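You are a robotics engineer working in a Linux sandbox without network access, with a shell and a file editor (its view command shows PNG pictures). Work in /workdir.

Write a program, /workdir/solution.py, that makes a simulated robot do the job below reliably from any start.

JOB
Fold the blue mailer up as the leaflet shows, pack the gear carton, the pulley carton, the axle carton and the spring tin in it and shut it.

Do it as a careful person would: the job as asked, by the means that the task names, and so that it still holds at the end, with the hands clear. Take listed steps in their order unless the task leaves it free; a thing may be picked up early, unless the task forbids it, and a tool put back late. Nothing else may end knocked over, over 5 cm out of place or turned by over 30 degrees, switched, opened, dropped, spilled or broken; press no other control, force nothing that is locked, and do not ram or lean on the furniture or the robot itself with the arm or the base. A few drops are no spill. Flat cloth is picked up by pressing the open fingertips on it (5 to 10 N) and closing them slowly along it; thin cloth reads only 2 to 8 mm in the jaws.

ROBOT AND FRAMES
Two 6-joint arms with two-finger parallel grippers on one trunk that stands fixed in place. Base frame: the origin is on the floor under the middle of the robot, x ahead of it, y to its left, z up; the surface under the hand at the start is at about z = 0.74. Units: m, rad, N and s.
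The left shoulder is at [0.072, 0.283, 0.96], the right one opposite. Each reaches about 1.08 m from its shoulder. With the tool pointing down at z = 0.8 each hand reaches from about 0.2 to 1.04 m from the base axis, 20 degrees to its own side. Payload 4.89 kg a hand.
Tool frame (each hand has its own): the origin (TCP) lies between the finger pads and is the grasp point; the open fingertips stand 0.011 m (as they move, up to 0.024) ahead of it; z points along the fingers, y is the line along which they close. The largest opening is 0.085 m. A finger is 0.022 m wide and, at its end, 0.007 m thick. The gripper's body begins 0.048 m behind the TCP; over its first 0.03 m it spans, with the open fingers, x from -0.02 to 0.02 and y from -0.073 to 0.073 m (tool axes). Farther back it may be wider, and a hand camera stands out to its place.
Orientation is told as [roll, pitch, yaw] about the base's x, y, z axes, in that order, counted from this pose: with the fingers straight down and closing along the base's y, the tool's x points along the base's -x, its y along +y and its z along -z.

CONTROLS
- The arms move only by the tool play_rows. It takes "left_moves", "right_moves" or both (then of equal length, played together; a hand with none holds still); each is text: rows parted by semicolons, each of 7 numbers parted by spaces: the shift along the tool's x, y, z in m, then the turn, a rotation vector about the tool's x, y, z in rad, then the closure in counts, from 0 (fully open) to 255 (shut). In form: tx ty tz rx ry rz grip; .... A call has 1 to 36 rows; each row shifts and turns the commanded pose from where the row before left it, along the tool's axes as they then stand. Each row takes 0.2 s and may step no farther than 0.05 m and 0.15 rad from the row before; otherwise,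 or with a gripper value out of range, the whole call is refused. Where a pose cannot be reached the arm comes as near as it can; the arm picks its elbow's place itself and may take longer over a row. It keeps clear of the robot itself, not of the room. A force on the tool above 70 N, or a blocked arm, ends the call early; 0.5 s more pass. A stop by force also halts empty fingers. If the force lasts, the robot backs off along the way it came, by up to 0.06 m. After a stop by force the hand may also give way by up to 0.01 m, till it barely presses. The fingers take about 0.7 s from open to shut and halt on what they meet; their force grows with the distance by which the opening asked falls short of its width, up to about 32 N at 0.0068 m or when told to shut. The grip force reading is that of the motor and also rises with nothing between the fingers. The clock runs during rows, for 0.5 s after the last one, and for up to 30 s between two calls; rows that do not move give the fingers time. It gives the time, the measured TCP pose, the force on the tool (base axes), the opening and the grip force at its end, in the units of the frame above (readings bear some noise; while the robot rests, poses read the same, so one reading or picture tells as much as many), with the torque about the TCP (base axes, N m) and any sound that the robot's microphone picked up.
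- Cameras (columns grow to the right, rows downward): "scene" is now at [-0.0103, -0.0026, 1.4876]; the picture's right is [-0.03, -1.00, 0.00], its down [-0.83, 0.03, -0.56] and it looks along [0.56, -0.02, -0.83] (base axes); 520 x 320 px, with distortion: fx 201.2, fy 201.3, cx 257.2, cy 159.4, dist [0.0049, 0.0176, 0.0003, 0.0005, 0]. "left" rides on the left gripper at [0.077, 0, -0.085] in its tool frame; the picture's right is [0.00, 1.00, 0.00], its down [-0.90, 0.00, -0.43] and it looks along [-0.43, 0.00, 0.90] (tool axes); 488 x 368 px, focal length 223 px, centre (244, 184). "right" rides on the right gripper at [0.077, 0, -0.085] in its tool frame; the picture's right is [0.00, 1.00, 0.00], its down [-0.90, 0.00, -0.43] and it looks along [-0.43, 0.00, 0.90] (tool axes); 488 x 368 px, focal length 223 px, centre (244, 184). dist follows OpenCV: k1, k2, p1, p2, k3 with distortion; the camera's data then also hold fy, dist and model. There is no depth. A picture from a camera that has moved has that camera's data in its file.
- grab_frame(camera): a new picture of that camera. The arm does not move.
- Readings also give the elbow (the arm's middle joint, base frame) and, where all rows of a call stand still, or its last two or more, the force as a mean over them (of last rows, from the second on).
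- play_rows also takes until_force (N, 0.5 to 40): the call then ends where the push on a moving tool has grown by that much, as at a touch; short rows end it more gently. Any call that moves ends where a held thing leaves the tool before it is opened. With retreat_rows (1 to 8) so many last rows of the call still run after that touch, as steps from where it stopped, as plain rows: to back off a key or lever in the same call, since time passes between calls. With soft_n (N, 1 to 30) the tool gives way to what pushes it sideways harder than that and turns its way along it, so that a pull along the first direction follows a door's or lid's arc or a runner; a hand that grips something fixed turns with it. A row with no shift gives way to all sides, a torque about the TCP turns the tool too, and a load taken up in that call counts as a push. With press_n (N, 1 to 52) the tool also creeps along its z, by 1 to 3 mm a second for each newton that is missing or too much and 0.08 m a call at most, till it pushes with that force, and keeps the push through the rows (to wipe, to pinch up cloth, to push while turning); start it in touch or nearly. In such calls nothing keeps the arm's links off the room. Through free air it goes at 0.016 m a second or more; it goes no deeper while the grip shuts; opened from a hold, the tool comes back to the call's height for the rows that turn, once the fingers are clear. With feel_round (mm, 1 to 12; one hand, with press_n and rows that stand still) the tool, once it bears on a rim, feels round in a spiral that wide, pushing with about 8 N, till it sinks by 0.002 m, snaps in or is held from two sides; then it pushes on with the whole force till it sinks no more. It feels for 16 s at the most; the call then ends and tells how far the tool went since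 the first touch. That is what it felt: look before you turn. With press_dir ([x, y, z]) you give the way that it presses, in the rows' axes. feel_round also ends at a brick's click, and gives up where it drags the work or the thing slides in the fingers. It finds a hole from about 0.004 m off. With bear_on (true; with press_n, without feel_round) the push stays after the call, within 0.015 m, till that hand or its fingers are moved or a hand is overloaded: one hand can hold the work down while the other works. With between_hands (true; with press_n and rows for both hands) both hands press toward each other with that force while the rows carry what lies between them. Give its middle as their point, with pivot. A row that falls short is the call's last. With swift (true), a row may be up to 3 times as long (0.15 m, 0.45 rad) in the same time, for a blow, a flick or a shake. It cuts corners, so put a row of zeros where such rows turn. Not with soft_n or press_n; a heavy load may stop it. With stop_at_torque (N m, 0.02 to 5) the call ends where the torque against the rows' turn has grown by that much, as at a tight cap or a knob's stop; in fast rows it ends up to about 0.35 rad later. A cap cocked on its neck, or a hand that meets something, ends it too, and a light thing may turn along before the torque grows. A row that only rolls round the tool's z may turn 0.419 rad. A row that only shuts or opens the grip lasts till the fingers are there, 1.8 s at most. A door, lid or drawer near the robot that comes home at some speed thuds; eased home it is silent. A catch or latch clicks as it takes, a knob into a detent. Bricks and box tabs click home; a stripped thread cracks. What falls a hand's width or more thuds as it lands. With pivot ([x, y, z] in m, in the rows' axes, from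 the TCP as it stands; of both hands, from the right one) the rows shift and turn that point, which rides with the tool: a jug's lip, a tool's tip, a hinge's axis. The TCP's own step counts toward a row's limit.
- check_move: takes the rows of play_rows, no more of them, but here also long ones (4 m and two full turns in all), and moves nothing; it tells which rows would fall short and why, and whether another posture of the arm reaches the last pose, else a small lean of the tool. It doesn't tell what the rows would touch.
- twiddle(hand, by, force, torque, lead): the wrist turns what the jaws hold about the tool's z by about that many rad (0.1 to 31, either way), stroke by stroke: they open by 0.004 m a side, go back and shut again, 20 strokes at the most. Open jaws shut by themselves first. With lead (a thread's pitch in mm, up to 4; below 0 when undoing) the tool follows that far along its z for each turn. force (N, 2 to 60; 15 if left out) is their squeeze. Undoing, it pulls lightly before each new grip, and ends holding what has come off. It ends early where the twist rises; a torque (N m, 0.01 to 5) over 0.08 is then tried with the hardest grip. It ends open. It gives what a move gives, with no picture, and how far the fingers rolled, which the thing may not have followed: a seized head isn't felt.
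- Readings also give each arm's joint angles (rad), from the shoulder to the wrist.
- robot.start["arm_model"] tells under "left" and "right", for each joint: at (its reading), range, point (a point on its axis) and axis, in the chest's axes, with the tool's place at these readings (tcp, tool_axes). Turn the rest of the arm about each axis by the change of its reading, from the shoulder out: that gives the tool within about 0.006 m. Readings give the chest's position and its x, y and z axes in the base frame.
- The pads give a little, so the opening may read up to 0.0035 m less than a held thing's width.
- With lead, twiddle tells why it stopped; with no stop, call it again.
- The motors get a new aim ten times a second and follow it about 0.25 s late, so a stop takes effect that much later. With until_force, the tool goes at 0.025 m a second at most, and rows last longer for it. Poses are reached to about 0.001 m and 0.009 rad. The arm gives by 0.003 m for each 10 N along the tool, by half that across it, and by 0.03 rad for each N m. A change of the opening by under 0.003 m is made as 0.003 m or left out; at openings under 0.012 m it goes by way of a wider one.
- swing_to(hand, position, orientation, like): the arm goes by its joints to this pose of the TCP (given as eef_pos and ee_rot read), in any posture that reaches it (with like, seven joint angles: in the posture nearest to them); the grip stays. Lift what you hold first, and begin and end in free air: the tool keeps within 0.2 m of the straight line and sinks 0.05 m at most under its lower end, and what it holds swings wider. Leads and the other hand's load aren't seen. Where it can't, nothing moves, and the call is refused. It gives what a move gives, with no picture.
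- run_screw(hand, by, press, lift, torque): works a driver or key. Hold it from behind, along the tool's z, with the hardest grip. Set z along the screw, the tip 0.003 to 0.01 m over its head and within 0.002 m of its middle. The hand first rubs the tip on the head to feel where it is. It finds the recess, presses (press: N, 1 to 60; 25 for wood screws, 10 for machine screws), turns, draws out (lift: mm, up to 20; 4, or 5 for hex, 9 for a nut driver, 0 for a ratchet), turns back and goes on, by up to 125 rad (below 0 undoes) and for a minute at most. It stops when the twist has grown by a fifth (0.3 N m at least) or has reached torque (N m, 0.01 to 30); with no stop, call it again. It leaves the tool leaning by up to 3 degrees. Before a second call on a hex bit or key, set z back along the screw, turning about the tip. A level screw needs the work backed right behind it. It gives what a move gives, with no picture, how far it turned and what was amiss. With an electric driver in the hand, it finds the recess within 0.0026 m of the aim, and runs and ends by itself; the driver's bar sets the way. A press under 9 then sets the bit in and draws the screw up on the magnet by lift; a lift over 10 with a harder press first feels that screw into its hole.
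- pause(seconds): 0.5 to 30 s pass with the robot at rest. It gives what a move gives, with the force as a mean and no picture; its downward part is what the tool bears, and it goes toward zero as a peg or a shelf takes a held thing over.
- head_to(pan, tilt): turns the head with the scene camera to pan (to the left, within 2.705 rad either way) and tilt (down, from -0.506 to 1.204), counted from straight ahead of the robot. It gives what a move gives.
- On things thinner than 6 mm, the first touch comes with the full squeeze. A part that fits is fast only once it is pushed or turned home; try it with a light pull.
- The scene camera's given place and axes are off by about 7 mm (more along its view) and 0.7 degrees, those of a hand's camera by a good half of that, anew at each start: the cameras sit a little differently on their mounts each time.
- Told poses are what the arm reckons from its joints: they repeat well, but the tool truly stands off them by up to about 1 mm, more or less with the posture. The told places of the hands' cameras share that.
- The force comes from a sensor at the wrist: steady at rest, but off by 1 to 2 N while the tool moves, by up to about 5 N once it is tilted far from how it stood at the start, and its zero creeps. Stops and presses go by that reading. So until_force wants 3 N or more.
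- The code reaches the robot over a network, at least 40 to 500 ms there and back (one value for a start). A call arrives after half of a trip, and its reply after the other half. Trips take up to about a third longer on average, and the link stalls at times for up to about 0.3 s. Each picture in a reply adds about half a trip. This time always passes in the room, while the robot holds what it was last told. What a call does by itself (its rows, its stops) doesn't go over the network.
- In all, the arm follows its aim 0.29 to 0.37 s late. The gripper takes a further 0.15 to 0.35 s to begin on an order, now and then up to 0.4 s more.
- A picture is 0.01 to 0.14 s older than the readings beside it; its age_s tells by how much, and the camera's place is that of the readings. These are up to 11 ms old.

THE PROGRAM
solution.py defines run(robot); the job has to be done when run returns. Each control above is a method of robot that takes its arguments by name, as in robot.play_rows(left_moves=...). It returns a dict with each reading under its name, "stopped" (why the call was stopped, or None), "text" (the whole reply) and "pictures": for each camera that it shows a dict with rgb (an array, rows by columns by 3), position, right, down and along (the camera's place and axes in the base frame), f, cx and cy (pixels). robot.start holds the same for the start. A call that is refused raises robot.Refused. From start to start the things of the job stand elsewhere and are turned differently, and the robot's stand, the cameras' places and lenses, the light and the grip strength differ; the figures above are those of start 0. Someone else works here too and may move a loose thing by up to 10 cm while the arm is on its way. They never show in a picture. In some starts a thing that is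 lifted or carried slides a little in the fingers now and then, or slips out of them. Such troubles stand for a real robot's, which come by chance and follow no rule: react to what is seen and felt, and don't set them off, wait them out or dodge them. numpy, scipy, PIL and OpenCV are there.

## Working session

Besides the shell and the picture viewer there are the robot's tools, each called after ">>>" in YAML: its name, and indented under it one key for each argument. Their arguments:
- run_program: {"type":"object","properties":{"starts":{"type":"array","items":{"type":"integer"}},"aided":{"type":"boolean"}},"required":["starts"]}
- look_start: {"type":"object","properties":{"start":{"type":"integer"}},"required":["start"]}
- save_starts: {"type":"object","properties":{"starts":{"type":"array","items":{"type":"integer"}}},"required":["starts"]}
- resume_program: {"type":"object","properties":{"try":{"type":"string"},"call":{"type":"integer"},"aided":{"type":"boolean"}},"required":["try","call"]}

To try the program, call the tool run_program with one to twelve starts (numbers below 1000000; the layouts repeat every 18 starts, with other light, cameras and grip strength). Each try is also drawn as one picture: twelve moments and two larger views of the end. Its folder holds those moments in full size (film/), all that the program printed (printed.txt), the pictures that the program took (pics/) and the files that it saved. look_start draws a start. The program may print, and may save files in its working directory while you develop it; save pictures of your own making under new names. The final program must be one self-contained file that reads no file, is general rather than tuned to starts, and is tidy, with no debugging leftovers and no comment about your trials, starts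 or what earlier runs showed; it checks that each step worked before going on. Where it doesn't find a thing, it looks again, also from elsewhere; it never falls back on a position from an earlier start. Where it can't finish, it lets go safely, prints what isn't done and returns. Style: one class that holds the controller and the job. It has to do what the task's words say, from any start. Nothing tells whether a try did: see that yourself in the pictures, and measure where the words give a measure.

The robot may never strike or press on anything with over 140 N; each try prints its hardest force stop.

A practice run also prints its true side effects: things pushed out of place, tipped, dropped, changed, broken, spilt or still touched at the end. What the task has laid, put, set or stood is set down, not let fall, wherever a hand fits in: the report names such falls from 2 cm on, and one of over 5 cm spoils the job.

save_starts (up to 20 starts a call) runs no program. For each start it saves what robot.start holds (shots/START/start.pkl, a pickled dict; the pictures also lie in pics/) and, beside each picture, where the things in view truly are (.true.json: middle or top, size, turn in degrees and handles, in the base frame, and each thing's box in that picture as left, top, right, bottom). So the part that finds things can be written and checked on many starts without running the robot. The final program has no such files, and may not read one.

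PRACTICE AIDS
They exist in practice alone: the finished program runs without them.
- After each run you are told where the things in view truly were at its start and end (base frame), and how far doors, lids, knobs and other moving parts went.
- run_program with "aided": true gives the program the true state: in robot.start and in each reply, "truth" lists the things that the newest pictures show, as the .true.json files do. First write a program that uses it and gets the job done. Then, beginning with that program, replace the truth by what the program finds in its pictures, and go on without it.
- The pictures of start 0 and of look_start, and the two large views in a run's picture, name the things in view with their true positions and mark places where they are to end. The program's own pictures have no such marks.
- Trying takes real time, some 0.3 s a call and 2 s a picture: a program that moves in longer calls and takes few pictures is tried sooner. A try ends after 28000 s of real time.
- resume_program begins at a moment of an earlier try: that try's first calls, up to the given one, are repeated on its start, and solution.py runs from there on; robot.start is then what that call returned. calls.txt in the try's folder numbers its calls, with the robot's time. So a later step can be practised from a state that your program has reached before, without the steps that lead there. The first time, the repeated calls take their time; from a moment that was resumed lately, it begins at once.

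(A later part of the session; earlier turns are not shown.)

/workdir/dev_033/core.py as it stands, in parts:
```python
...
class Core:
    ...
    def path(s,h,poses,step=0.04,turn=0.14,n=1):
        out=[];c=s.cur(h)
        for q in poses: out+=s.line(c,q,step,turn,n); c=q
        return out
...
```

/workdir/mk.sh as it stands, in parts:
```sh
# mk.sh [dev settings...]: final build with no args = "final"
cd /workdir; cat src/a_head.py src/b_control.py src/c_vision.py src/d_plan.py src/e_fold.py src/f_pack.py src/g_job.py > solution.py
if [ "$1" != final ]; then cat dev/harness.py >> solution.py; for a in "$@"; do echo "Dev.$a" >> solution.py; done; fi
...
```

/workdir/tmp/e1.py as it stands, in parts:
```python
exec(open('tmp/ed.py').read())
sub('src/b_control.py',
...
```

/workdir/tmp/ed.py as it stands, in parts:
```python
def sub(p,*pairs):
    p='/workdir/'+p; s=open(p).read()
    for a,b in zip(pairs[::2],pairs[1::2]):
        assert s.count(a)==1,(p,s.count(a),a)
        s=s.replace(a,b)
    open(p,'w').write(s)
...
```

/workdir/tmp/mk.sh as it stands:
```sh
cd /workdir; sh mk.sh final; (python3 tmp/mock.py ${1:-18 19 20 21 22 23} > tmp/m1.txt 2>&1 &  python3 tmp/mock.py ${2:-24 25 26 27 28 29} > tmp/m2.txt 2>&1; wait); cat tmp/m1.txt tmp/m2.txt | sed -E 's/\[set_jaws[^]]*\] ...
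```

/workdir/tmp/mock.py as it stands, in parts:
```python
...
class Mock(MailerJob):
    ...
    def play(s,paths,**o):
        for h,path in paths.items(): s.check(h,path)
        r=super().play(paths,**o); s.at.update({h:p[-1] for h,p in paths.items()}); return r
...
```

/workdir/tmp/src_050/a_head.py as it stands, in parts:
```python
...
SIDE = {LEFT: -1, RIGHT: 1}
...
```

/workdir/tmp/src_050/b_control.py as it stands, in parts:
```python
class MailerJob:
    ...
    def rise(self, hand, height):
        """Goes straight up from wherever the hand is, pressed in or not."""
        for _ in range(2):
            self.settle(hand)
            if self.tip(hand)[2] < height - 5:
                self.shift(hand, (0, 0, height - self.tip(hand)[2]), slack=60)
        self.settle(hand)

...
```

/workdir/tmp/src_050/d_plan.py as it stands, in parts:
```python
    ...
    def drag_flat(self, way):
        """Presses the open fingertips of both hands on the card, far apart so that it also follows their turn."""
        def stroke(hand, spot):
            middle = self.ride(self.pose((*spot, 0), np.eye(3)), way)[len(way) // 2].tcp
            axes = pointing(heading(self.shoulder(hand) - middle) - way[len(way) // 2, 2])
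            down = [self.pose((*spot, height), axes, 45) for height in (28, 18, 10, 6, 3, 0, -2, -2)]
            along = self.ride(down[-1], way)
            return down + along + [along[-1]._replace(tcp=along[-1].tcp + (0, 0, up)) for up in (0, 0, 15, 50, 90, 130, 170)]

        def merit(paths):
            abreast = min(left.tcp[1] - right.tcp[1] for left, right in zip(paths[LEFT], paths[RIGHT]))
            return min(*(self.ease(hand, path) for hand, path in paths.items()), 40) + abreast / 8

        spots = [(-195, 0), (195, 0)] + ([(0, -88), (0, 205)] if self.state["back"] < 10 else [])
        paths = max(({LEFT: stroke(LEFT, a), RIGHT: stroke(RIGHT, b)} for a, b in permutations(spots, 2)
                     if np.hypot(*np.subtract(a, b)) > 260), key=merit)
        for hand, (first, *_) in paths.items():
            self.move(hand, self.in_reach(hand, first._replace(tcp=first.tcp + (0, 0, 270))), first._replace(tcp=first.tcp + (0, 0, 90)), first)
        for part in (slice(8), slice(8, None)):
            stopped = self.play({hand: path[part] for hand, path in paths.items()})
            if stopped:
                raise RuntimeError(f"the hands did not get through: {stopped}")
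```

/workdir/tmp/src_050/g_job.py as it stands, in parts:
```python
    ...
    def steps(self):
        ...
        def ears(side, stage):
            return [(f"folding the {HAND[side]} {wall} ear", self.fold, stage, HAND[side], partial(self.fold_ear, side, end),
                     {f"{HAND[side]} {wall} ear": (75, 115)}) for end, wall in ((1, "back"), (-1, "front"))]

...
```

View /workdir/runs/050_start113/film.png

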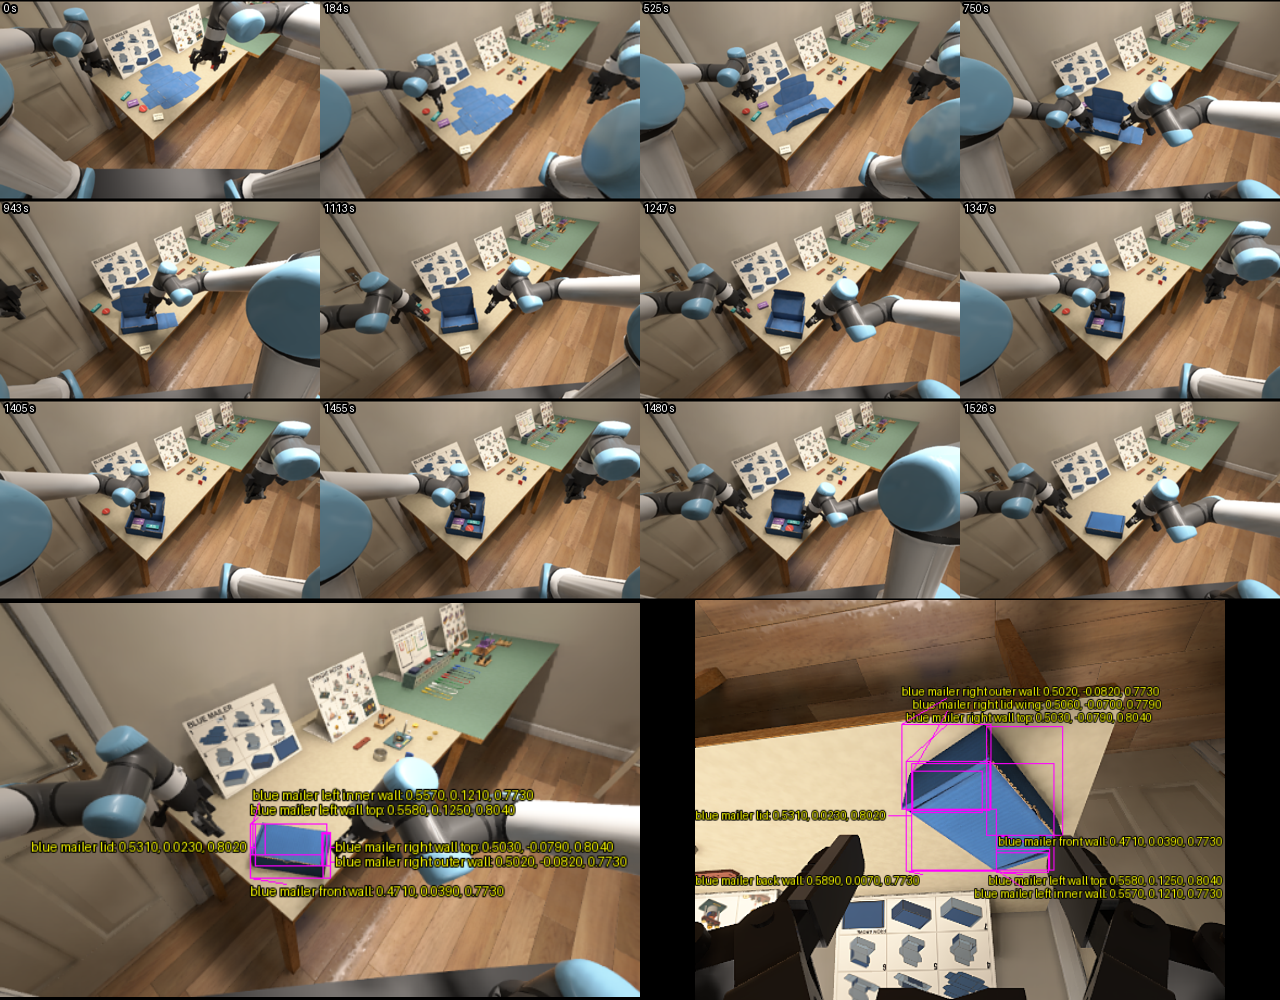

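```bash
cd /workdir; for d in runs/050_*; do echo $d; grep -E "^===" $d/log.txt | cut -c1-100 | awk '{printf "%s | ", $0} END {print ""}' | sed 's/=== //g; s/folding the //g; s/ call / c/g' | cut -c1-1900; done; grep -n -B8 -A8 "held thing" runs/050_start111/log.txt | cut -c1-190 | head -40; grep -n -B6 -A6 "held thing" runs/050_start113/log.txt | cut -c1-190 | head -30
```

```text
runs/050_start111
0 finding the blank  c0 sim 0 real 0 cpu 1 mem 86 | 1 lifting the back wall  c27 sim 61 real 82 cpu 7 mem 183 | again | 2 raising the front wall  c120 sim 290 real 403 cpu 44 mem 183 | 3 squaring the back wall  c165 sim 396 real 559 cpu 52 mem 183 | 4 straightening the lid  c192 sim 448 real 648 cpu 54 mem 183 | 5 right back ear  c202 sim 470 real 696 cpu 55 mem 183 | 6 right front ear  c229 sim 511 real 781 cpu 57 mem 183 | 7 left back ear  c237 sim 532 real 842 cpu 58 mem 183 | 8 left front ear  c264 sim 575 real 942 cpu 59 mem 183 | 9 rolling the left wall  c272 sim 596 real 995 cpu 60 mem 183 | 10 rolling the right wall  c306 sim 685 real 1203 cpu 61 mem 183 | 11 right wing  c374 sim 832 real 1583 cpu 67 mem 183 | again | 12 left wing  c405 sim 899 real 1754 cpu 71 mem 183 | 13 creasing the tuck flap  c436 sim 964 real 1943 cpu 73 mem 183 | 14 packing the gear carton  c447 sim 992 real 2039 cpu 74 mem 183 | 15 packing the pulley carton  c494 sim 1056 real 2139 cpu 76 mem 183 | again | 16 packing the axle carton  c561 sim 1144 real 2268 cpu 82 mem 183 | 17 packing the spring tin  c595 sim 1194 real 2336 cpu 86 mem 183 | 18 checking the contents  c619 sim 1228 real 2382 cpu 87 mem 183 | 19 shutting the lid  c624 sim 1235 real 2392 cpu 89 mem 183 | 
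runs/050_start113
0 finding the blank  c0 sim 0 real 0 cpu 0 mem 86 | 1 lifting the back wall  c27 sim 65 real 90 cpu 7 mem 181 | 2 raising the front wall  c136 sim 309 real 414 cpu 39 mem 197 | again | 3 squaring the back wall  c223 sim 500 real 683 cpu 63 mem 197 | 4 straightening the lid  c295 sim 660 real 939 cpu 85 mem 197 | 5 right back ear  c305 sim 684 real 988 cpu 86 mem 197 | 6 right front ear  c332 sim 729 real 1083 cpu 88 mem 197 | 7 left back ear  c340 sim 750 real 1133 cpu 89 mem 197 | 8 left front ear  c367 sim 795 real 1228 cpu 90 mem 197 | 9 rolling the left wall  c375 sim 816 real 1302 cpu 91 mem 197 | 10 rolling the right wall  c412 sim 908 real 1565 cpu 92 mem 197 | 11 right wing  c480 sim 1058 real 1954 cpu 99 mem 197 | 12 left wing  c496 sim 1105 real 2098 cpu 100 mem 197 | 13 creasing the tuck flap  c530 sim 1171 real 2267 cpu 101 mem 197 | 14 packing the gear carton  c541 sim 1199 real 2338 cpu 102 mem 197 | 15 packing the pulley carton  c603 sim 1300 real 2484 cpu 108 mem 197 | 16 packing the axle carton  c653 sim 1371 real 2586 cpu 112 mem 197 | 17 packing the spring tin  c687 sim 1424 real 2665 cpu 115 mem 197 | 18 checking the contents  c711 sim 1460 real 2718 cpu 117 mem 197 | 19 shutting the lid  c716 sim 1467 real 2729 cpu 118 mem 197 | 
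21-ITEM #27 spring tin -61 353 -38 err 1.1 -0.2 0.0 tilt0 z749
22-ITEM #27 pulley carton -232 310 64 err -0.9 1.8 1.0 tilt0 z749
23-=== 1 lifting the back wall  call 27 sim 61 real 82 cpu 7 mem 183
24-TRK #30 0.1s sh0.69 @ 668 -99 22 err 0.1 0.2 0.2   
25-PLAN back wall 18 668 -99 22 -> 568 -159 -58 8.3s
26-#31 drag_flat L -0.1 204.7 28.3 e -0.1 -0.3 0.2 F 1 -0 -0 w46 o -0 -1 -1 
27-#32 drag_flat R 0.8 -91.3 27.1 e 0.9 -3.2 -0.8 F -1 -0 1 w45 o 1 0 -0 
28-#33 drag_flat L 0.1 204.7 2.9 e 0.1 -0.2 3.6 F -3 1 14 w52 o -3 -1 12 
29:#34 drag_flat L 57.1 157.9 3.0 e -16.0 47.0 -164.8 F 1 -1 3 w44 o -1 -1 3 stopped in row 21 (left hand): the held thing left the tool; the commanded pose is now the measured one
30:PRINT Mishap in lifting the back wall: the hands did not get through: stopped in row 21 (left hand): the held thing left the tool; the commanded pose is now the measured one.
31-#35 set_jaws L 57.1 158.1 5.2 e -0.1 0.1 0.1 F 1 -0 -0 w56 o -1 -1 3 
32-#36 retreat L 57.7 157.9 74.8 e 0.3 0.1 -0.3 F 0 -0 -0 w56 o -1 -1 2 
33-#37 retreat L 57.4 158.2 199.5 e -0.0 0.3 -0.8 F 1 -0 -1 w56 o -0 -1 2 
34-#38 set_jaws R -79.7 -103.4 4.2 e -0.1 -0.2 -0.9 F -1 -1 1 w57 o 1 -0 -1 
35-#39 retreat R -80.5 -103.0 74.3 e -0.2 0.0 -0.8 F -0 -1 -0 w57 o 1 0 -1 
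36-#40 retreat R -80.8 -103.1 199.9 e -0.4 -0.1 -0.9 F 0 -0 -1 w57 o 1 -0 -1 
37-#41 park L -51.0 525.7 300.9 e -0.2 -0.3 0.9 F 1 -0 -1 w0 o -1 -0 -1 
38-#42 park R -409.2 -304.0 299.6 e -1.4 0.8 -0.4 F -1 -1 -0 w0 o 1 0 -0 
--
100-#111 feel_edge R -119.8 234.3 -0.3 e -0.3 2.1 0.1 F -1 4 0 w0 o -0 -1 44 
101-#112 lift_back R -118.7 132.3 143.4 e 0.3 0.1 -0.2 F 0 2 -1 w0 o -1 -0 44 
102-#113 lift_back R -119.2 -49.7 102.0 e -0.2 0.9 -0.2 F -0 0 -1 w0 o -1 -0 44 
103-#115 lift_back R -119.2 127.5 142.9 e -0.2 1.1 -1.0 F 1 -0 -1 w0 o -0 -2 44 
104-#116 lift_back R -60.1 59.9 289.4 e -0.0 -0.2 -0.6 F -0 -1 -0 w0 o -1 -0 44 
105-#117 perch R 170.1 -69.3 199.9 e 0.1 0.7 -0.2 F -0 -1 1 w85 o -2 -1 45 
106-TRK #120 0.9s sh0.71 @ 589 -171 -45 err -0.3 0.2 -0.3 back=68 lid=15?  
107-=== 2 raising the front wall  call 120 sim 290 real 403 cpu 44 mem 183
108:#121 rise L -176.2 0.3 57.9 e 0.1 -0.2 -90.7 F 1 0 1 w70 o -1 -1 1 stopped in row 3 (left hand): the held thing left the tool; the commanded pose is now the measured one
109-#122 rise L -176.3 0.7 148.8 e -0.4 0.2 0.0 F 1 0 0 w70 o -0 -1 1 
110-#123 perch L -169.4 -70.5 200.2 e 0.6 -0.5 0.1 F 1 1 0 w85 o -1 -1 1 
111-TRK #126 0.1s sh0.71 @ 589 -171 -45 err -0.3 0.2 -0.3 back=67? lid=15?  
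112-PLAN front wall 2 589 -171 -45 -> 569 -151 -55 5.3s
113-#127 park L -444.4 216.3 299.5 e -0.4 1.4 -0.5 F 1 0 -1 w0 o 0 -1 1 
114-#128 park R 129.3 -386.4 300.1 e -0.7 -0.0 0.1 F 1 -1 0 w0 o 0 0 -0 
115-#129 drag_flat L -195.4 -0.5 27.3 e -0.4 -0.3 -0.6 F 0 0 -0 w45 o -1 -0 0 
116-#130 drag_flat R 194.2 -0.7 28.9 e -0.8 -0.7 0.9 F 0 0 0 w45 o 0 0 -0 
--
137-#156 raise_front R -83.4 -115.9 34.2 e 1.5 -3.4 0.1 F 6 -15 5 w0 o -1 2 45 
138-#157 raise_front R -85.2 -134.4 0.7 e -0.1 1.1 -0.6 F 0 -1 1 w0 o -1 2 45 
139-#158 raise_front R -84.5 -107.2 38.8 e 0.5 -0.9 -0.5 F 1 -7 2 w0 o -1 2 45 
117-#129 lift_back R -119.6 -50.1 102.4 e -0.7 1.0 -0.2 F 1 2 2 w0 o -0 -2 44 
118-#131 lift_back R -119.1 128.5 143.8 e -0.1 1.7 -0.5 F -1 0 2 w0 o 0 -2 44 
119-#132 lift_back R -60.5 61.0 289.6 e -0.5 0.9 -0.4 F 1 0 0 w0 o -1 -1 44 
120-#133 perch R 169.9 -68.7 200.4 e -0.2 1.3 0.4 F 2 -0 -2 w85 o -1 -2 45 
121-TRK #136 0.8s sh0.69 @ 603 -96 -60 err 1.3 0.1 0.3 back=68 lid=16?  
122-=== 2 raising the front wall  call 136 sim 309 real 414 cpu 39 mem 197
123:#137 rise L -177.1 -0.2 58.3 e -0.2 -1.3 -89.7 F 0 0 1 w69 o 2 -0 -2 stopped in row 3 (left hand): the held thing left the tool; the commanded pose is now the measured one
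124-#138 rise L -177.1 1.0 148.7 e -0.3 -0.2 0.6 F 1 -0 1 w69 o 1 -0 -2 
125-#139 perch L -170.5 -70.1 200.0 e -0.6 -0.1 0.1 F -1 1 0 w85 o 2 0 -2 
126-TRK #142 0.1s sh0.69 @ 603 -95 -60 err 0.8 0.5 0.2 back=67? lid=16?  
127-PLAN front wall 3 603 -95 -60 -> 603 -65 -65 5.3s
128-#143 park L -494.8 79.5 298.8 e 0.4 0.5 -1.2 F -0 -0 -0 w0 o 2 0 -2 
129-#144 park R 280.9 -391.9 300.9 e 0.1 -0.4 0.9 F 0 -0 1 w0 o -1 0 -0 
--
154-#171 park L -505.5 37.3 299.9 e 0.8 0.1 -0.1 F -1 -0 -0 w0 o -0 -0 -0 
155-#172 park R 299.1 -392.1 300.0 e 0.4 -0.3 -0.0 F -1 0 1 w0 o -1 -0 0 
156-PLAN front wall 1 619 -91 -63 -> 629 -91 -68 5.8s
157-#173 drag_flat L -195.1 -0.1 27.8 e -0.0 -0.2 -0.3 F -1 -1 -0 w46 o 0 -0 -0 
158-#174 drag_flat R 194.8 0.1 28.4 e -0.2 0.1 0.5 F -0 0 -0 w45 o -0 -1 0 
159-#175 drag_flat L -194.3 -0.9 2.4 e 0.7 -0.9 4.2 F -0 -4 12 w46 o -0 -1 10 
160:#176 drag_flat L -188.5 31.2 68.4 e -0.1 0.0 -99.5 F -0 -0 -1 w45 o -0 0 1 stopped in row 12 (left hand): the held thing left the tool; the commanded pose is now the measured one
161:PRINT Mishap in raising the front wall: the hands did not get through: stopped in row 12 (left hand): the held thing left the tool; the commanded pose is now the measured one.
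162-#177 set_jaws L -188.6 31.2 70.9 e 0.0 0.0 0.3 F -1 -0 -0 w57 o 1 0 2 
163-#178 retreat L -189.1 30.3 141.0 e -0.4 -0.6 0.4 F -0 -1 -0 w57 o 0 0 1 
164-#179 retreat L -188.8 30.4 199.8 e -0.2 -0.5 0.2 F -0 -1 -0 w57 o 0 1 1 
165-#180 set_jaws R 199.5 -9.7 71.7 e -0.0 -0.1 0.0 F 0 0 1 w57 o -0 -1 -0 
166-#181 retreat R 199.3 -10.4 141.7 e -0.4 -0.6 0.0 F 0 -0 -0 w57 o -0 -1 -1 
167-#182 retreat R 199.5 -9.8 200.1 e -0.2 -0.0 0.1 F 1 0 0 w57 o -1 -0 -0 
--
196-#216 raise_front R -84.5 -107.3 38.4 e 0.4 -1.0 -0.9 F 1 -6 1 w0 o 0 -0 44 
```

```bash
cd /workdir; grep -n -B22 -A22 "did not stay" runs/050_start111/log.txt | cut -c1-200; grep -n -B12 -A8 "did not close" runs/050_start111/log.txt | cut -c1-200
```

```text
311-#366 roll_side R 100.4 0.9 76.0 e -0.5 1.0 -0.0 F 0 1 0 w0 o -1 1 28 
312-   ! heard: click, click
313-#367 touch_down R 100.3 0.2 66.8 e -0.6 0.3 15.8 F 1 1 0 w0 o -0 1 28 
314-#368 roll_side R 100.2 0.9 63.7 e -0.8 0.8 7.4 F -3 -2 18 w0 o 2 0 30 
315-#369 rise R 100.3 0.9 111.6 e 0.1 0.2 -8.4 F -0 -0 -1 w0 o 1 -0 30 
316-#370 rise R 100.2 1.2 120.0 e -0.1 0.3 -0.0 F 1 0 -1 w0 o 2 -0 30 
317-#371 perch R 170.3 -70.5 201.0 e 0.3 -0.5 0.9 F 0 0 1 w85 o 1 -0 30 
318-TRK #374 0.7s sh0.56 @ 571 -159 -59 err 1.5 -1.0 0.3 front=90 back=89(-2) lfe=91? lbe=90? low=90 lr=93 liw=86 rfe=90(+2) rbe=91? row=93? rr=93 riw=86  
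319-=== 11 folding the right wing  call 374 sim 832 real 1583 cpu 67 mem 183
320-#375 fold_wing R 224.3 50.6 219.0 e -0.6 0.7 -1.1 F -0 -1 3 w60 o 1 0 29 
321-#376 fold_wing R 131.4 116.4 115.5 e -0.7 0.4 0.1 F -0 -2 7 w60 o 1 1 29 
322-#377 fold_wing R 96.6 45.8 114.0 e 0.0 0.1 -0.2 F 2 -0 5 w61 o -0 -1 28 
323-#378 fold_wing R 87.1 43.6 114.3 e -0.1 0.2 0.3 F 2 -1 6 w50 o -1 -1 28 
324-#379 fold_wing R 78.5 45.1 113.9 e 0.2 0.1 -0.3 F 1 -2 6 w42 o -0 -1 29 
325-#380 fold_wing R 70.6 47.7 114.1 e -1.0 0.5 -0.2 F 1 -2 7 w36 o -1 -0 28 
326-#381 fold_wing R 64.8 50.0 114.8 e -1.6 0.4 0.5 F 1 -2 7 w32 o -1 1 30 
327-#382 fold_wing R 61.8 52.8 114.5 e -0.4 0.5 0.2 F 1 -2 7 w27 o -2 1 30 
328-#383 fold_wing R 58.4 55.0 114.5 e -0.9 0.2 0.1 F 0 -2 6 w22 o -1 1 30 
329-#385 fold_wing R 98.9 52.4 114.3 e -1.1 0.6 0.0 F -1 -2 6 w62 o -2 0 30 
330-#386 fold_wing R 223.7 20.3 219.2 e -1.3 0.3 -0.8 F 0 -1 2 w62 o -1 0 30 
331-#387 perch R 169.1 -69.7 199.9 e -0.9 0.3 -0.2 F 0 -1 1 w85 o 1 -1 30 
332-TRK #390 0.8s sh0.56 @ 572 -159 -59 err 0.6 -1.5 0.2 front=90 back=90(-2) lid=-4(+3) lfe=91? lbe=90? low=90 lr=93 liw=86 rfe=90(+2) rbe=91? row=93? rr=92? riw=86 rw=89(-34) BAD rw 
333:PRINT Mishap in folding the right wing: the fold did not stay.
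334-#391 set_jaws R 168.7 -69.5 199.8 e 0.0 0.0 -0.1 F 0 -1 1 w85 o 1 -0 30 
335-#392 retreat R 168.7 -69.5 199.8 e 0.0 0.0 -0.3 F 1 -1 1 w85 o 1 -0 30 
336-#393 set_jaws L -48.1 -62.5 16.9 e -2.0 -0.9 -15.1 F 1 1 0 w30 o -0 -1 1 
337-#394 rise L -48.5 -62.4 150.2 e -0.4 0.1 0.2 F 1 1 -0 w30 o -0 -0 1 
338-#395 perch L -170.0 -68.5 199.3 e -0.0 1.5 -0.5 F 1 0 0 w84 o -1 -1 1 
339-#396 perch L -169.7 -68.8 199.4 e 0.3 1.2 -0.4 F 1 -0 0 w84 o -0 -0 0 
340-#397 perch R 169.8 -69.7 199.4 e -0.2 0.3 -0.7 F -0 -0 1 w85 o 1 0 0 
341-TRK #400 0.9s sh0.56 @ 570 -156 -59 err -0.6 1.7 -0.2 front=90? back=89? lid=-4(+3) lfe=91? lbe=90? low=90 lr=93 liw=86 rfe=90(+2) rbe=90(+2) row=90 rr=93 riw=86 rw=89  
342-#401 park L -474.3 116.5 299.1 e -0.5 -0.6 -0.9 F 0 -0 0 w0 o -0 -0 1 
343-#402 park R 241.3 -335.5 300.4 e 0.5 0.1 0.4 F 1 -0 0 w0 o -1 1 -0 
344-ITEM #405 gear carton -230 -133 65 err 2.1 -0.2 2.0 tilt0 z749
345-ITEM #405 pulley carton -338 -69 143 err 2.1 0.8 -1.0 tilt0 z749
346-ITEM #405 axle carton -347 -1 191 err -0.9 -0.2 -1.0 tilt0 z748
347-ITEM #405 spring tin -359 103 43 err -0.9 -0.2 0.0 tilt0 z749
348-=== again
349-=== 12 folding the left wing  call 405 sim 899 real 1754 cpu 71 mem 183
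350-TRK #408 0.1s sh0.63 @ 572 -157 -59 err 0.8 0.9 -0.1 front=90? back=88? lfe=91? lbe=90? low=90? lr=92? liw=87? rfe=92? rbe=91? row=91? rr=93 riw=87? rw=89  
351-PLAN lid flaps 0 572 -157 -59 -> 572 -157 -59 0.0s
352-#409 perch L -170.2 -69.9 199.9 e -0.2 0.1 -0.0 F 1 1 -0 w85 o 1 -1 -0 
353-#410 perch R 170.0 -71.4 198.1 e 0.1 -1.4 -1.6 F -1 -0 1 w84 o 1 1 -0 
354-TRK #413 0.1s sh0.54 @ 570 -156 -59 err -0.7 2.0 -0.1 front=90 back=90 lid=-4(+3) lfe=91? lbe=90? low=90 lr=93 liw=86 rfe=92? rbe=91? row=90 rr=93 riw=86 rw=89  
355-#414 pinch_wall R 62.3 -62.4 130.0 e 0.4 -0.6 -0.1 F 1 -0 2 w36 o 1 0 0 
418-#490 look_inside L 0.8 -15.2 135.1 e 0.8 -0.1 0.1 F 0 1 -1 w70 o 1 -0 1 
419-TRK #493 0.1s sh0.49 @ 575 -156 -59 err 0.9 2.9 -0.3 front=90 back=89(+2) lid=-31 tuck=50 lfe=91? lbe=90? low=92? lr=93 liw=87 lw=90(+2) rfe=92? rbe=91? row=88? rr=93 riw=86 rw=89  
420-ITEM #493 gear carton -55 21 181 err -2.0 -2.2 0.0 tilt0 z752
421-#494 perch L -170.3 -71.0 198.9 e -0.3 -1.0 -1.2 F 1 0 0 w85 o -0 -0 1 
422-=== 15 packing the pulley carton  call 494 sim 1056 real 2139 cpu 76 mem 183
423-#495 pick L -340.3 -74.0 153.3 e -0.2 -0.9 -0.8 F 0 0 0 w74 o 0 0 1 
424-ITEM #497 pulley carton -340 -74 145 err 1.1 -0.2 1.0 tilt0 z749
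425-#498 pick L -339.5 -75.1 93.7 e 0.3 -0.6 -0.4 F 0 1 0 w74 o -0 -0 1 
426-ITEM #499 pulley carton -340 -74 145 err 1.1 -0.2 1.0 tilt0 z749
427-#500 pick L -340.0 -74.7 31.7 e -0.2 -0.3 -0.4 F 1 0 0 w74 o 0 -1 1 
428-#501 touch_down L -340.0 -74.4 6.2 e -0.2 -0.0 -0.4 F -0 1 1 w74 o 0 -0 1 
429-#502 set_jaws L -339.9 -74.4 0.0 e -0.2 -0.0 -0.2 F -0 1 1 w48 o 1 -0 1 
430:PRINT Mishap in packing the pulley carton: the jaws did not close on the pulley carton.
431-#503 set_jaws L -339.9 -74.5 2.3 e 0.1 -0.1 0.0 F 0 1 0 w60 o 0 -0 1 
432-#504 retreat L -339.7 -75.3 72.2 e 0.4 -0.6 -0.1 F 0 1 -1 w60 o 0 -0 0 
433-#505 retreat L -339.7 -76.2 200.2 e 0.4 -1.5 0.1 F 0 1 -0 w60 o 0 -0 1 
434-#506 set_jaws R 169.7 -70.5 199.2 e 0.0 0.0 0.1 F 0 -0 1 w85 o 1 1 -0 
435-#507 retreat R 169.6 -70.6 200.3 e -0.1 -0.1 0.4 F 0 1 1 w85 o 0 1 -0 
436-#508 perch L -169.2 -69.9 199.3 e 0.9 0.1 -0.8 F 1 0 0 w85 o 0 0 1 
437-#509 perch R 169.9 -70.8 200.3 e -0.1 -0.8 0.4 F 0 -0 1 w85 o 1 0 0 
438-TRK #512 0.2s sh0.48 @ 574 -157 -59 err -0.5 2.5 -0.3 front=90 back=90? lid=-31? tuck=50 lfe=91? lbe=90? low=90(+2) lr=93 liw=87 lw=90(+2) rfe=92? rbe=91? row=90 rr=93 riw=86 rw=89  
```

```bash
cd /workdir; sed -n 439,470p runs/050_start111/log.txt | cut -c1-200; sed -n '/def track/,/def survey/p' src/c_vision.py
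```

```text
#513 park L -477.0 112.2 300.0 e -1.1 -1.0 -0.0 F 1 -0 -1 w0 o -0 -1 2 
#514 park R 240.4 -337.9 300.0 e 0.7 -0.1 -0.0 F 1 0 1 w0 o 1 0 -0 
ITEM #517 pulley carton -248 -101 151 err 2.1 -0.2 0.0 tilt0 z749
ITEM #517 axle carton -348 -4 191 err -0.9 -0.2 -1.0 tilt0 z748
ITEM #517 spring tin -361 101 43 err 0.1 -0.2 0.0 tilt0 z749
=== again
TRK #520 0.1s sh0.57 @ 575 -157 -59 err 1.3 1.5 -0.3 front=89? back=90? lid=-32? tuck=51? lfe=91? lbe=90? low=92? lr=92? liw=87? lw=90(+2) rfe=92? rbe=91? row=90? rr=93 riw=87? rw=89?  
PLAN packing 0 575 -157 -59 -> 575 -157 -59 0.0s
#521 perch L -171.1 -71.8 199.9 e -1.1 -1.8 0.1 F 1 0 0 w84 o 1 -0 1 
#522 perch R 171.5 -70.1 200.9 e 1.5 -0.1 0.8 F 0 0 1 w85 o 1 0 0 
TRK #525 0.2s sh0.50 @ 574 -157 -59 err -0.1 2.4 -0.2 front=90 back=89 lid=-31 tuck=50 lfe=91? lbe=90? low=90(+2) lr=93 liw=87 lw=90(+2) rfe=92? rbe=91? row=90 rr=93 riw=86 rw=89  
TRK #528 0.2s sh0.49 @ 574 -157 -59 err -0.1 2.4 -0.2 front=90 back=90? lid=-31? tuck=50 lfe=91? lbe=90? low=90(+2) lr=93 liw=87 lw=90(+2) rfe=92? rbe=91? row=90 rr=93 riw=86 rw=89  
#529 pick L -247.4 -101.0 154.2 e 0.7 0.1 0.2 F 0 0 -0 w74 o 0 0 1 
ITEM #531 pulley carton -249 -102 151 err 1.1 -0.2 0.0 tilt0 z749
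#532 pick L -248.4 -101.9 94.2 e 0.2 0.0 0.2 F 1 1 0 w74 o 1 -0 1 
ITEM #533 pulley carton -249 -102 151 err 1.1 -0.2 0.0 tilt0 z749
#534 pick L -247.9 -101.9 31.7 e 0.7 0.1 -0.3 F -0 0 -0 w74 o 1 -0 1 
#535 touch_down L -247.9 -101.9 6.9 e 0.7 0.1 0.4 F 0 1 0 w74 o 0 -0 1 
#536 set_jaws L -247.9 -101.8 3.0 e 0.6 0.1 0.5 F 1 0 0 w60 o 1 -0 1 
#537 carry L -248.3 -102.0 23.3 e 0.3 -0.0 0.8 F 0 1 -1 w60 o 0 -1 1 
#538 carry L -248.3 -102.0 105.5 e 0.3 -0.0 0.5 F 1 1 -1 w60 o 1 -0 1 
#539 carry L -14.8 -28.0 105.4 e 0.2 0.1 0.4 F 0 0 -1 w60 o 1 -0 1 
#540 carry L -15.1 -27.9 95.8 e -0.1 0.1 0.8 F 0 0 -0 w60 o 1 0 1 
#541 carry L -14.6 -27.5 26.6 e 0.3 0.5 0.6 F 0 0 -0 w60 o 1 -0 0 
#542 touch_down L -14.6 -27.5 5.9 e 0.3 0.5 9.9 F 0 1 1 w60 o 1 0 1 
#543 carry L -14.1 -21.2 5.9 e 0.8 0.3 -0.3 F 0 1 -1 w60 o 1 -0 1 
HELD pulley carton -0.0 -1.6 -12.6 tilt 0
#545 set_jaws L -14.2 -21.4 7.8 e 0.9 0.0 -0.3 F 0 0 -1 w67 o 1 -0 1 
#546 release L -14.6 -21.3 98.0 e 0.5 0.1 -0.1 F -0 1 -0 w67 o 1 -0 1 
#547 look_inside L 0.2 -14.5 134.9 e 0.2 0.4 -0.1 F 0 1 -0 w70 o 1 -0 1 
TRK #550 0.1s sh0.51 @ 575 -156 -59 err 0.6 2.7 -0.2 front=90 back=89 lid=-31 tuck=50 lfe=91? lbe=90? low=92? lr=93 liw=87 lw=90(+2) rfe=92? rbe=91? row=88? rr=93 riw=86 rw=89  
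ITEM #550 gear carton -54 26 181 err 1.6 -0.4 0.0 tilt0 z752
    def track(self, views):
        """Fits the model, allowing for a step that fell short of what was expected and for a mailer that was moved."""
        spreads = {"x": 8, "y": 8, "yaw": 3, **{name: 8 if name in self.expected else 2.5 for name in CREASES}}
        guesses = [{**self.state, **{name: value + short * (self.state[name] - value) for name, value in self.expected.items()}}
                   for short in np.linspace(0, 1, 7 if self.expected else 1)]
        fits = [self.fit(views, guess, spreads, (8, 5, 3, 2)) for guess in guesses]
        best = max(fits, key=lambda fit: fit.score + 6 * (fit is fits[0]))
        if best.share < 0.4:
            places = [{}, self.search_mailer(views[:1], best.state, best.state["yaw"] + np.arange(-60, 61, 4))[0]]
            fits = [self.fit(views, {**best.state, **place}, spreads, (20, 14, 9, 6, 3, 2)) for place in places]
            best = max([best, *fits], key=lambda fit: fit.score + 5 * (fit is best))
        if best.share < 0.22:
            return False
        packed = {name: self.item_place(name) for name in self.items if self.in_mailer(name)}
        turned, self.state, self.expected = best.state["yaw"] - self.state["yaw"], best.state, {}
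        for name, place in packed.items():
            self.items[name] = vec(*self.to_base(place)[:2], self.items[name][2] + turned)
        return True

    def survey(self):
```

```bash
cd /workdir; python3 - <<'E'
exec(open('tmp/ed.py').read())
sub('src/d_plan.py','''        for part in (slice(8), slice(8, None)):
            stopped = self.play({hand: path[part] for hand, path in paths.items()})
            if stopped:
                raise RuntimeError(f"the hands did not get through: {stopped}")
''','''        stopped = self.play({hand: path[:8] for hand, path in paths.items()}) or self.play({hand: path[8:] for hand, path in paths.items()})
        for hand in SIDE:
            self.rise(hand, 160)
        if stopped and "held thing" not in stopped:
            raise RuntimeError(f"the hands did not get through: {stopped}")
''')
E
python3 tmp/mock.py 21 >/dev/null 2>&1; sh mk.sh final; python3 tmp/mock.py 21 | sed -E 's/at\([^ ]*//g' | cut -c1-200 | tail -5; sh mk.sh "WATCH=('shut_lid',)"
```

```text
built
   packing the axle carton [set_jaws:262 l axle -6]
   packing the spring tin [set_jaws:262 l spri -6]
   shutting the lid [shut_lid:1287 l wrists 194] [rise:316 l wrists 198] [rise:316 r wrists 194] [perch:348 r wrists 200]
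The mailer is folded, packed and shut.
   time 975 calls 345
built
```

>>> run_program:
  starts: [109,110,112,114,116,119,121,122,123,125,127,131]
  aided: true

```text
start 109: the program ran to its end; ended at 1755 s after 953 calls; force stops 0; side effects: none; picture: runs/051_start109/film.png
truly, at the start (base frame, m): blue mailer middle [0.38, -0.501, 0.741], turned -98.0 degrees; gear carton middle [0.277, -0.084, 0.749], turned 109.0 degrees; blue mailer inside top [0.384, -0.502, 0.743], turned -98.0 degrees; pulley carton middle [0.277, -0.207, 0.749], turned 121.0 degrees; axle carton middle [0.541, -0.156, 0.748], turned -71.0 degrees; spring tin middle [0.377, -0.227, 0.749], turned -103.0 degrees; blue mailer back wall middle [0.472, -0.514, 0.741], turned to -0.0 degrees (shut 90.0, open 0.0); blue mailer right back ear middle [0.453, -0.645, 0.741], turned to 0.0 degrees (shut 90.0, open 0.0); blue mailer right outer wall middle [0.361, -0.64, 0.741], turned to 0.0 degrees (shut 90.0, open 0.0); blue mailer lid middle [0.563, -0.526, 0.741], turned to -0.0 degrees (shut 90.0, open 0.0); blue mailer right lid wing middle [0.548, -0.645, 0.741], turned to 0.0 degrees (shut 90.0, open 0.0); blue mailer right wall top middle [0.357, -0.675, 0.741], turned to 0.0 degrees (shut 90.0, open 0.0); blue mailer front wall middle [0.288, -0.489, 0.741], turned to 0.0 degrees (shut 90.0, open 0.0); blue mailer left back ear middle [0.488, -0.382, 0.741], turned to 0.0 degrees (shut 90.0, open 0.0); blue mailer right inner wall middle [0.352, -0.709, 0.741], turned to 0.0 degrees (shut 90.0, open 0.0); blue mailer right front ear middle [0.272, -0.621, 0.741], turned to -0.0 degrees (shut 90.0, open 0.0)
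truly, at the end (base frame, m): blue mailer right wall top middle [0.618, -0.222, 0.804], turned to 93.0 degrees (shut 90.0, open 0.0); blue mailer left wall top middle [0.48, -0.063, 0.805], turned to 89.4 degrees (shut 90.0, open 0.0); blue mailer left lid wing middle [0.486, -0.068, 0.779], turned to 89.1 degrees (shut 90.0, open 0.0); blue mailer right lid wing middle [0.613, -0.214, 0.779], turned to 92.8 degrees (shut 90.0, open 0.0); blue mailer right outer wall middle [0.62, -0.224, 0.773], turned to 89.6 degrees (shut 90.0, open 0.0); blue mailer left outer wall middle [0.478, -0.06, 0.773], turned to 89.6 degrees (shut 90.0, open 0.0); blue mailer right inner wall middle [0.616, -0.219, 0.773], turned to 86.3 degrees (shut 90.0, open 0.0); blue mailer left inner wall middle [0.483, -0.066, 0.774], turned to 89.9 degrees (shut 90.0, open 0.0); leaflet middle [0.793, -0.401, 0.873], turned -88.0 degrees; blue mailer lid middle [0.55, -0.142, 0.802], turned to 91.5 degrees (shut 90.0, open 0.0); blue mailer front wall middle [0.503, -0.183, 0.773], turned to 89.5 degrees (shut 90.0, open 0.0); blue mailer back wall middle [0.595, -0.102, 0.773], turned to 90.6 degrees (shut 90.0, open 0.0)
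truly, parts that move: blue mailer back wall turns from 90 (shut) to 0 (open) degrees: -0 at the start, -1.6 to 151.8 on the way, 90.6 at the end; blue mailer right back ear turns from 90 (shut) to 0 (open) degrees: 0 at the start, -18.2 to 151.7 on the way, 89.5 at the end; blue mailer right outer wall turns from 90 (shut) to 0 (open) degrees: 0 at the start, 0 to 90.3 on the way, 89.6 at the end; blue mailer lid turns from 90 (shut) to 0 (open) degrees: -0 at the start, -55.3 to 91.5 on the way, 91.5 at the end; blue mailer right lid wing turns from 90 (shut) to 0 (open) degrees: 0 at the start, -0.8 to 156.5 on the way, 92.8 at the end; blue mailer right wall top turns from 90 (shut) to 0 (open) degrees: 0 at the start, 0 to 99 on the way, 93 at the end; blue mailer front wall turns from 90 (shut) to 0 (open) degrees: 0 at the start, 0 to 152.6 on the way, 89.5 at the end; blue mailer left back ear turns from 90 (shut) to 0 (open) degrees: 0 at the start, -42.5 to 149.1 on the way, 89.5 at the end

start 110: the program ran to its end; ended at 1275 s after 648 calls; force stops 0; side effects: none; picture: runs/051_start110/film.png
truly, at the start (base frame, m): blue mailer middle [0.393, -0.17, 0.741], turned -87.0 degrees; gear carton middle [0.542, 0.069, 0.749], turned 152.0 degrees; blue mailer inside top [0.397, -0.17, 0.743], turned -87.0 degrees; pulley carton middle [0.713, 0.126, 0.749], turned -66.0 degrees; axle carton middle [0.697, 0.02, 0.748], turned 145.0 degrees; spring tin middle [0.618, 0.179, 0.749], turned -125.0 degrees; blue mailer right lid wing middle [0.584, -0.28, 0.741], turned to 0.0 degrees (shut 90.0, open 0.0); blue mailer right back ear middle [0.492, -0.298, 0.741], turned to 0.0 degrees (shut 90.0, open 0.0); brown bearing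 bridge middle [0.62, -0.565, 0.744], turned -90.0 degrees; steel yoke ring middle [0.5, -0.525, 0.756], turned 90.0 degrees; blue mailer tuck flap middle [0.665, -0.156, 0.741], turned to -0.0 degrees (shut 90.0, open 0.0); blue mailer lid middle [0.577, -0.16, 0.741], turned to -0.0 degrees (shut 90.0, open 0.0); leaflet middle [0.899, -0.155, 0.873], turned -90.0 degrees; blue mailer right inner wall middle [0.404, -0.379, 0.741], turned to 0.0 degrees (shut 90.0, open 0.0); blue mailer right wall top middle [0.402, -0.345, 0.741], turned to 0.0 degrees (shut 90.0, open 0.0); blue mailer right outer wall middle [0.4, -0.31, 0.741], turned to 0.0 degrees (shut 90.0, open 0.0)
truly, at the end (base frame, m): blue mailer right wall top middle [0.446, -0.235, 0.804], turned to 93.2 degrees (shut 90.0, open 0.0); blue mailer left wall top middle [0.474, -0.026, 0.804], turned to 92.9 degrees (shut 90.0, open 0.0); blue mailer right lid wing middle [0.448, -0.225, 0.779], turned to 93.6 degrees (shut 90.0, open 0.0); blue mailer right outer wall middle [0.446, -0.238, 0.773], turned to 89.6 degrees (shut 90.0, open 0.0); blue mailer left outer wall middle [0.474, -0.023, 0.773], turned to 89.6 degrees (shut 90.0, open 0.0); blue mailer left lid wing middle [0.473, -0.036, 0.779], turned to 93.7 degrees (shut 90.0, open 0.0); blue mailer right inner wall middle [0.447, -0.231, 0.773], turned to 86.1 degrees (shut 90.0, open 0.0); blue mailer left inner wall middle [0.473, -0.03, 0.773], turned to 86.4 degrees (shut 90.0, open 0.0); blue mailer lid middle [0.461, -0.131, 0.802], turned to 91.5 degrees (shut 90.0, open 0.0); blue mailer front wall middle [0.399, -0.122, 0.773], turned to 89.3 degrees (shut 90.0, open 0.0); blue mailer back wall middle [0.521, -0.139, 0.773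], turned to 90.7 degrees (shut 90.0, open 0.0); red magnet middle [0.395, -0.514, 0.759], turned -90.0 degrees; steel yoke ring middle [0.5, -0.525, 0.756], turned 90.0 degrees; brown bearing bridge middle [0.62, -0.565, 0.744], turned -90.0 degrees
truly, parts that move: blue mailer right lid wing turns from 90 (shut) to 0 (open) degrees: 0 at the start, -0.6 to 157.2 on the way, 93.6 at the end; blue mailer right back ear turns from 90 (shut) to 0 (open) degrees: 0 at the start, -17.1 to 152.2 on the way, 89.5 at the end; blue mailer tuck flap turns from 90 (shut) to 0 (open) degrees: -0 at the start, -1 to 99.3 on the way, 88.1 at the end; blue mailer lid turns from 90 (shut) to 0 (open) degrees: -0 at the start, -54.6 to 91.5 on the way, 91.5 at the end; blue mailer right inner wall turns from 90 (shut) to 0 (open) degrees: 0 at the start, 0 to 110 on the way, 86.1 at the end; blue mailer right wall top turns from 90 (shut) to 0 (open) degrees: 0 at the start, 0 to 98.8 on the way, 93.2 at the end; blue mailer right outer wall turns from 90 (shut) to 0 (open) degrees: 0 at the start, 0 to 90.4 on the way, 89.6 at the end; blue mailer right front ear turns from 90 (shut) to 0 (open) degrees: -0 at the start, -46.6 to 148.5 on the way, 89.5 at the end

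start 112: the program ran to its end; ended at 1027 s after 575 calls; force stops 0; side effects: none; picture: runs/051_start112/film.png
truly, at the start (base frame, m): blue mailer middle [0.383, -0.186, 0.741], turned -63.0 degrees; gear carton middle [0.322, 0.159, 0.749], turned -94.0 degrees; blue mailer inside top [0.387, -0.184, 0.743], turned -63.0 degrees; pulley carton middle [0.609, 0.124, 0.749], turned -175.0 degrees; axle carton middle [0.485, 0.128, 0.748], turned 151.0 degrees; spring tin middle [0.258, 0.064, 0.749], turned -174.0 degrees; blue mailer right back ear middle [0.525, -0.262, 0.741], turned to 0.0 degrees (shut 90.0, open 0.0); blue mailer right lid wing middle [0.603, -0.209, 0.741], turned to 0.0 degrees (shut 90.0, open 0.0); blue mailer back wall middle [0.466, -0.143, 0.741], turned to -0.0 degrees (shut 90.0, open 0.0); blue mailer lid middle [0.547, -0.102, 0.741], turned to -0.0 degrees (shut 90.0, open 0.0); blue mailer right outer wall middle [0.447, -0.31, 0.741], turned to 0.0 degrees (shut 90.0, open 0.0); blue mailer right wall top middle [0.463, -0.341, 0.741], turned to 0.0 degrees (shut 90.0, open 0.0); blue mailer tuck flap middle [0.626, -0.062, 0.741], turned to -0.0 degrees (shut 90.0, open 0.0); leaflet middle [0.799, -0.14, 0.873], turned -91.0 degrees; blue mailer right inner wall middle [0.478, -0.372, 0.741], turned to 0.0 degrees (shut 90.0, open 0.0); blue mailer left lid wing middle [0.494, 0.006, 0.741], turned to 0.0 degrees (shut 90.0, open 0.0)
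truly, at the end (base frame, m): blue mailer left wall top middle [0.437, -0.052, 0.804], turned to 92.6 degrees (shut 90.0, open 0.0); blue mailer right wall top middle [0.451, -0.262, 0.804], turned to 93.4 degrees (shut 90.0, open 0.0); blue mailer left lid wing middle [0.439, -0.061, 0.779], turned to 90.8 degrees (shut 90.0, open 0.0); blue mailer left outer wall middle [0.437, -0.049, 0.773], turned to 89.6 degrees (shut 90.0, open 0.0); blue mailer right lid wing middle [0.452, -0.253, 0.779], turned to 92.4 degrees (shut 90.0, open 0.0); blue mailer right outer wall middle [0.452, -0.266, 0.773], turned to 89.6 degrees (shut 90.0, open 0.0); blue mailer left inner wall middle [0.438, -0.056, 0.773], turned to 86.7 degrees (shut 90.0, open 0.0); blue mailer right inner wall middle [0.451, -0.259, 0.773], turned to 85.9 degrees (shut 90.0, open 0.0); blue mailer lid middle [0.445, -0.157, 0.802], turned to 91.5 degrees (shut 90.0, open 0.0); blue mailer front wall middle [0.383, -0.162, 0.773], turned to 89.5 degrees (shut 90.0, open 0.0); steel yoke ring middle [0.4, -0.525, 0.756], turned 90.0 degrees; red magnet middle [0.295, -0.514, 0.759], turned -90.0 degrees; blue mailer back wall middle [0.505, -0.153, 0.773], turned to 90.7 degrees (shut 90.0, open 0.0); blue magnet middle [0.295, -0.589, 0.759], turned -90.0 degrees; brown bearing bridge middle [0.52, -0.565, 0.744], turned -90.0 degrees; motor foot middle [0.4, -0.69, 0.786], turned -90.0 degrees
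truly, parts that move: blue mailer right back ear turns from 90 (shut) to 0 (open) degrees: 0 at the start, -16.9 to 150 on the way, 89.5 at the end; blue mailer right lid wing turns from 90 (shut) to 0 (open) degrees: 0 at the start, -0.2 to 155.2 on the way, 92.4 at the end; blue mailer back wall turns from 90 (shut) to 0 (open) degrees: -0 at the start, -1.5 to 151 on the way, 90.7 at the end; blue mailer lid turns from 90 (shut) to 0 (open) degrees: -0 at the start, -54.1 to 91.5 on the way, 91.5 at the end; blue mailer right outer wall turns from 90 (shut) to 0 (open) degrees: 0 at the start, 0 to 90.2 on the way, 89.6 at the end; blue mailer right wall top turns from 90 (shut) to 0 (open) degrees: 0 at the start, 0 to 99 on the way, 93.4 at the end; blue mailer tuck flap turns from 90 (shut) to 0 (open) degrees: -0 at the start, -0 to 98.9 on the way, 88.1 at the end; blue mailer right inner wall turns from 90 (shut) to 0 (open) degrees: 0 at the start, -0.1 to 109 on the way, 85.9 at the end

start 114: the program ran to its end; ended at 1072 s after 601 calls; force stops 0; side effects: none; picture: runs/051_start114/film.png
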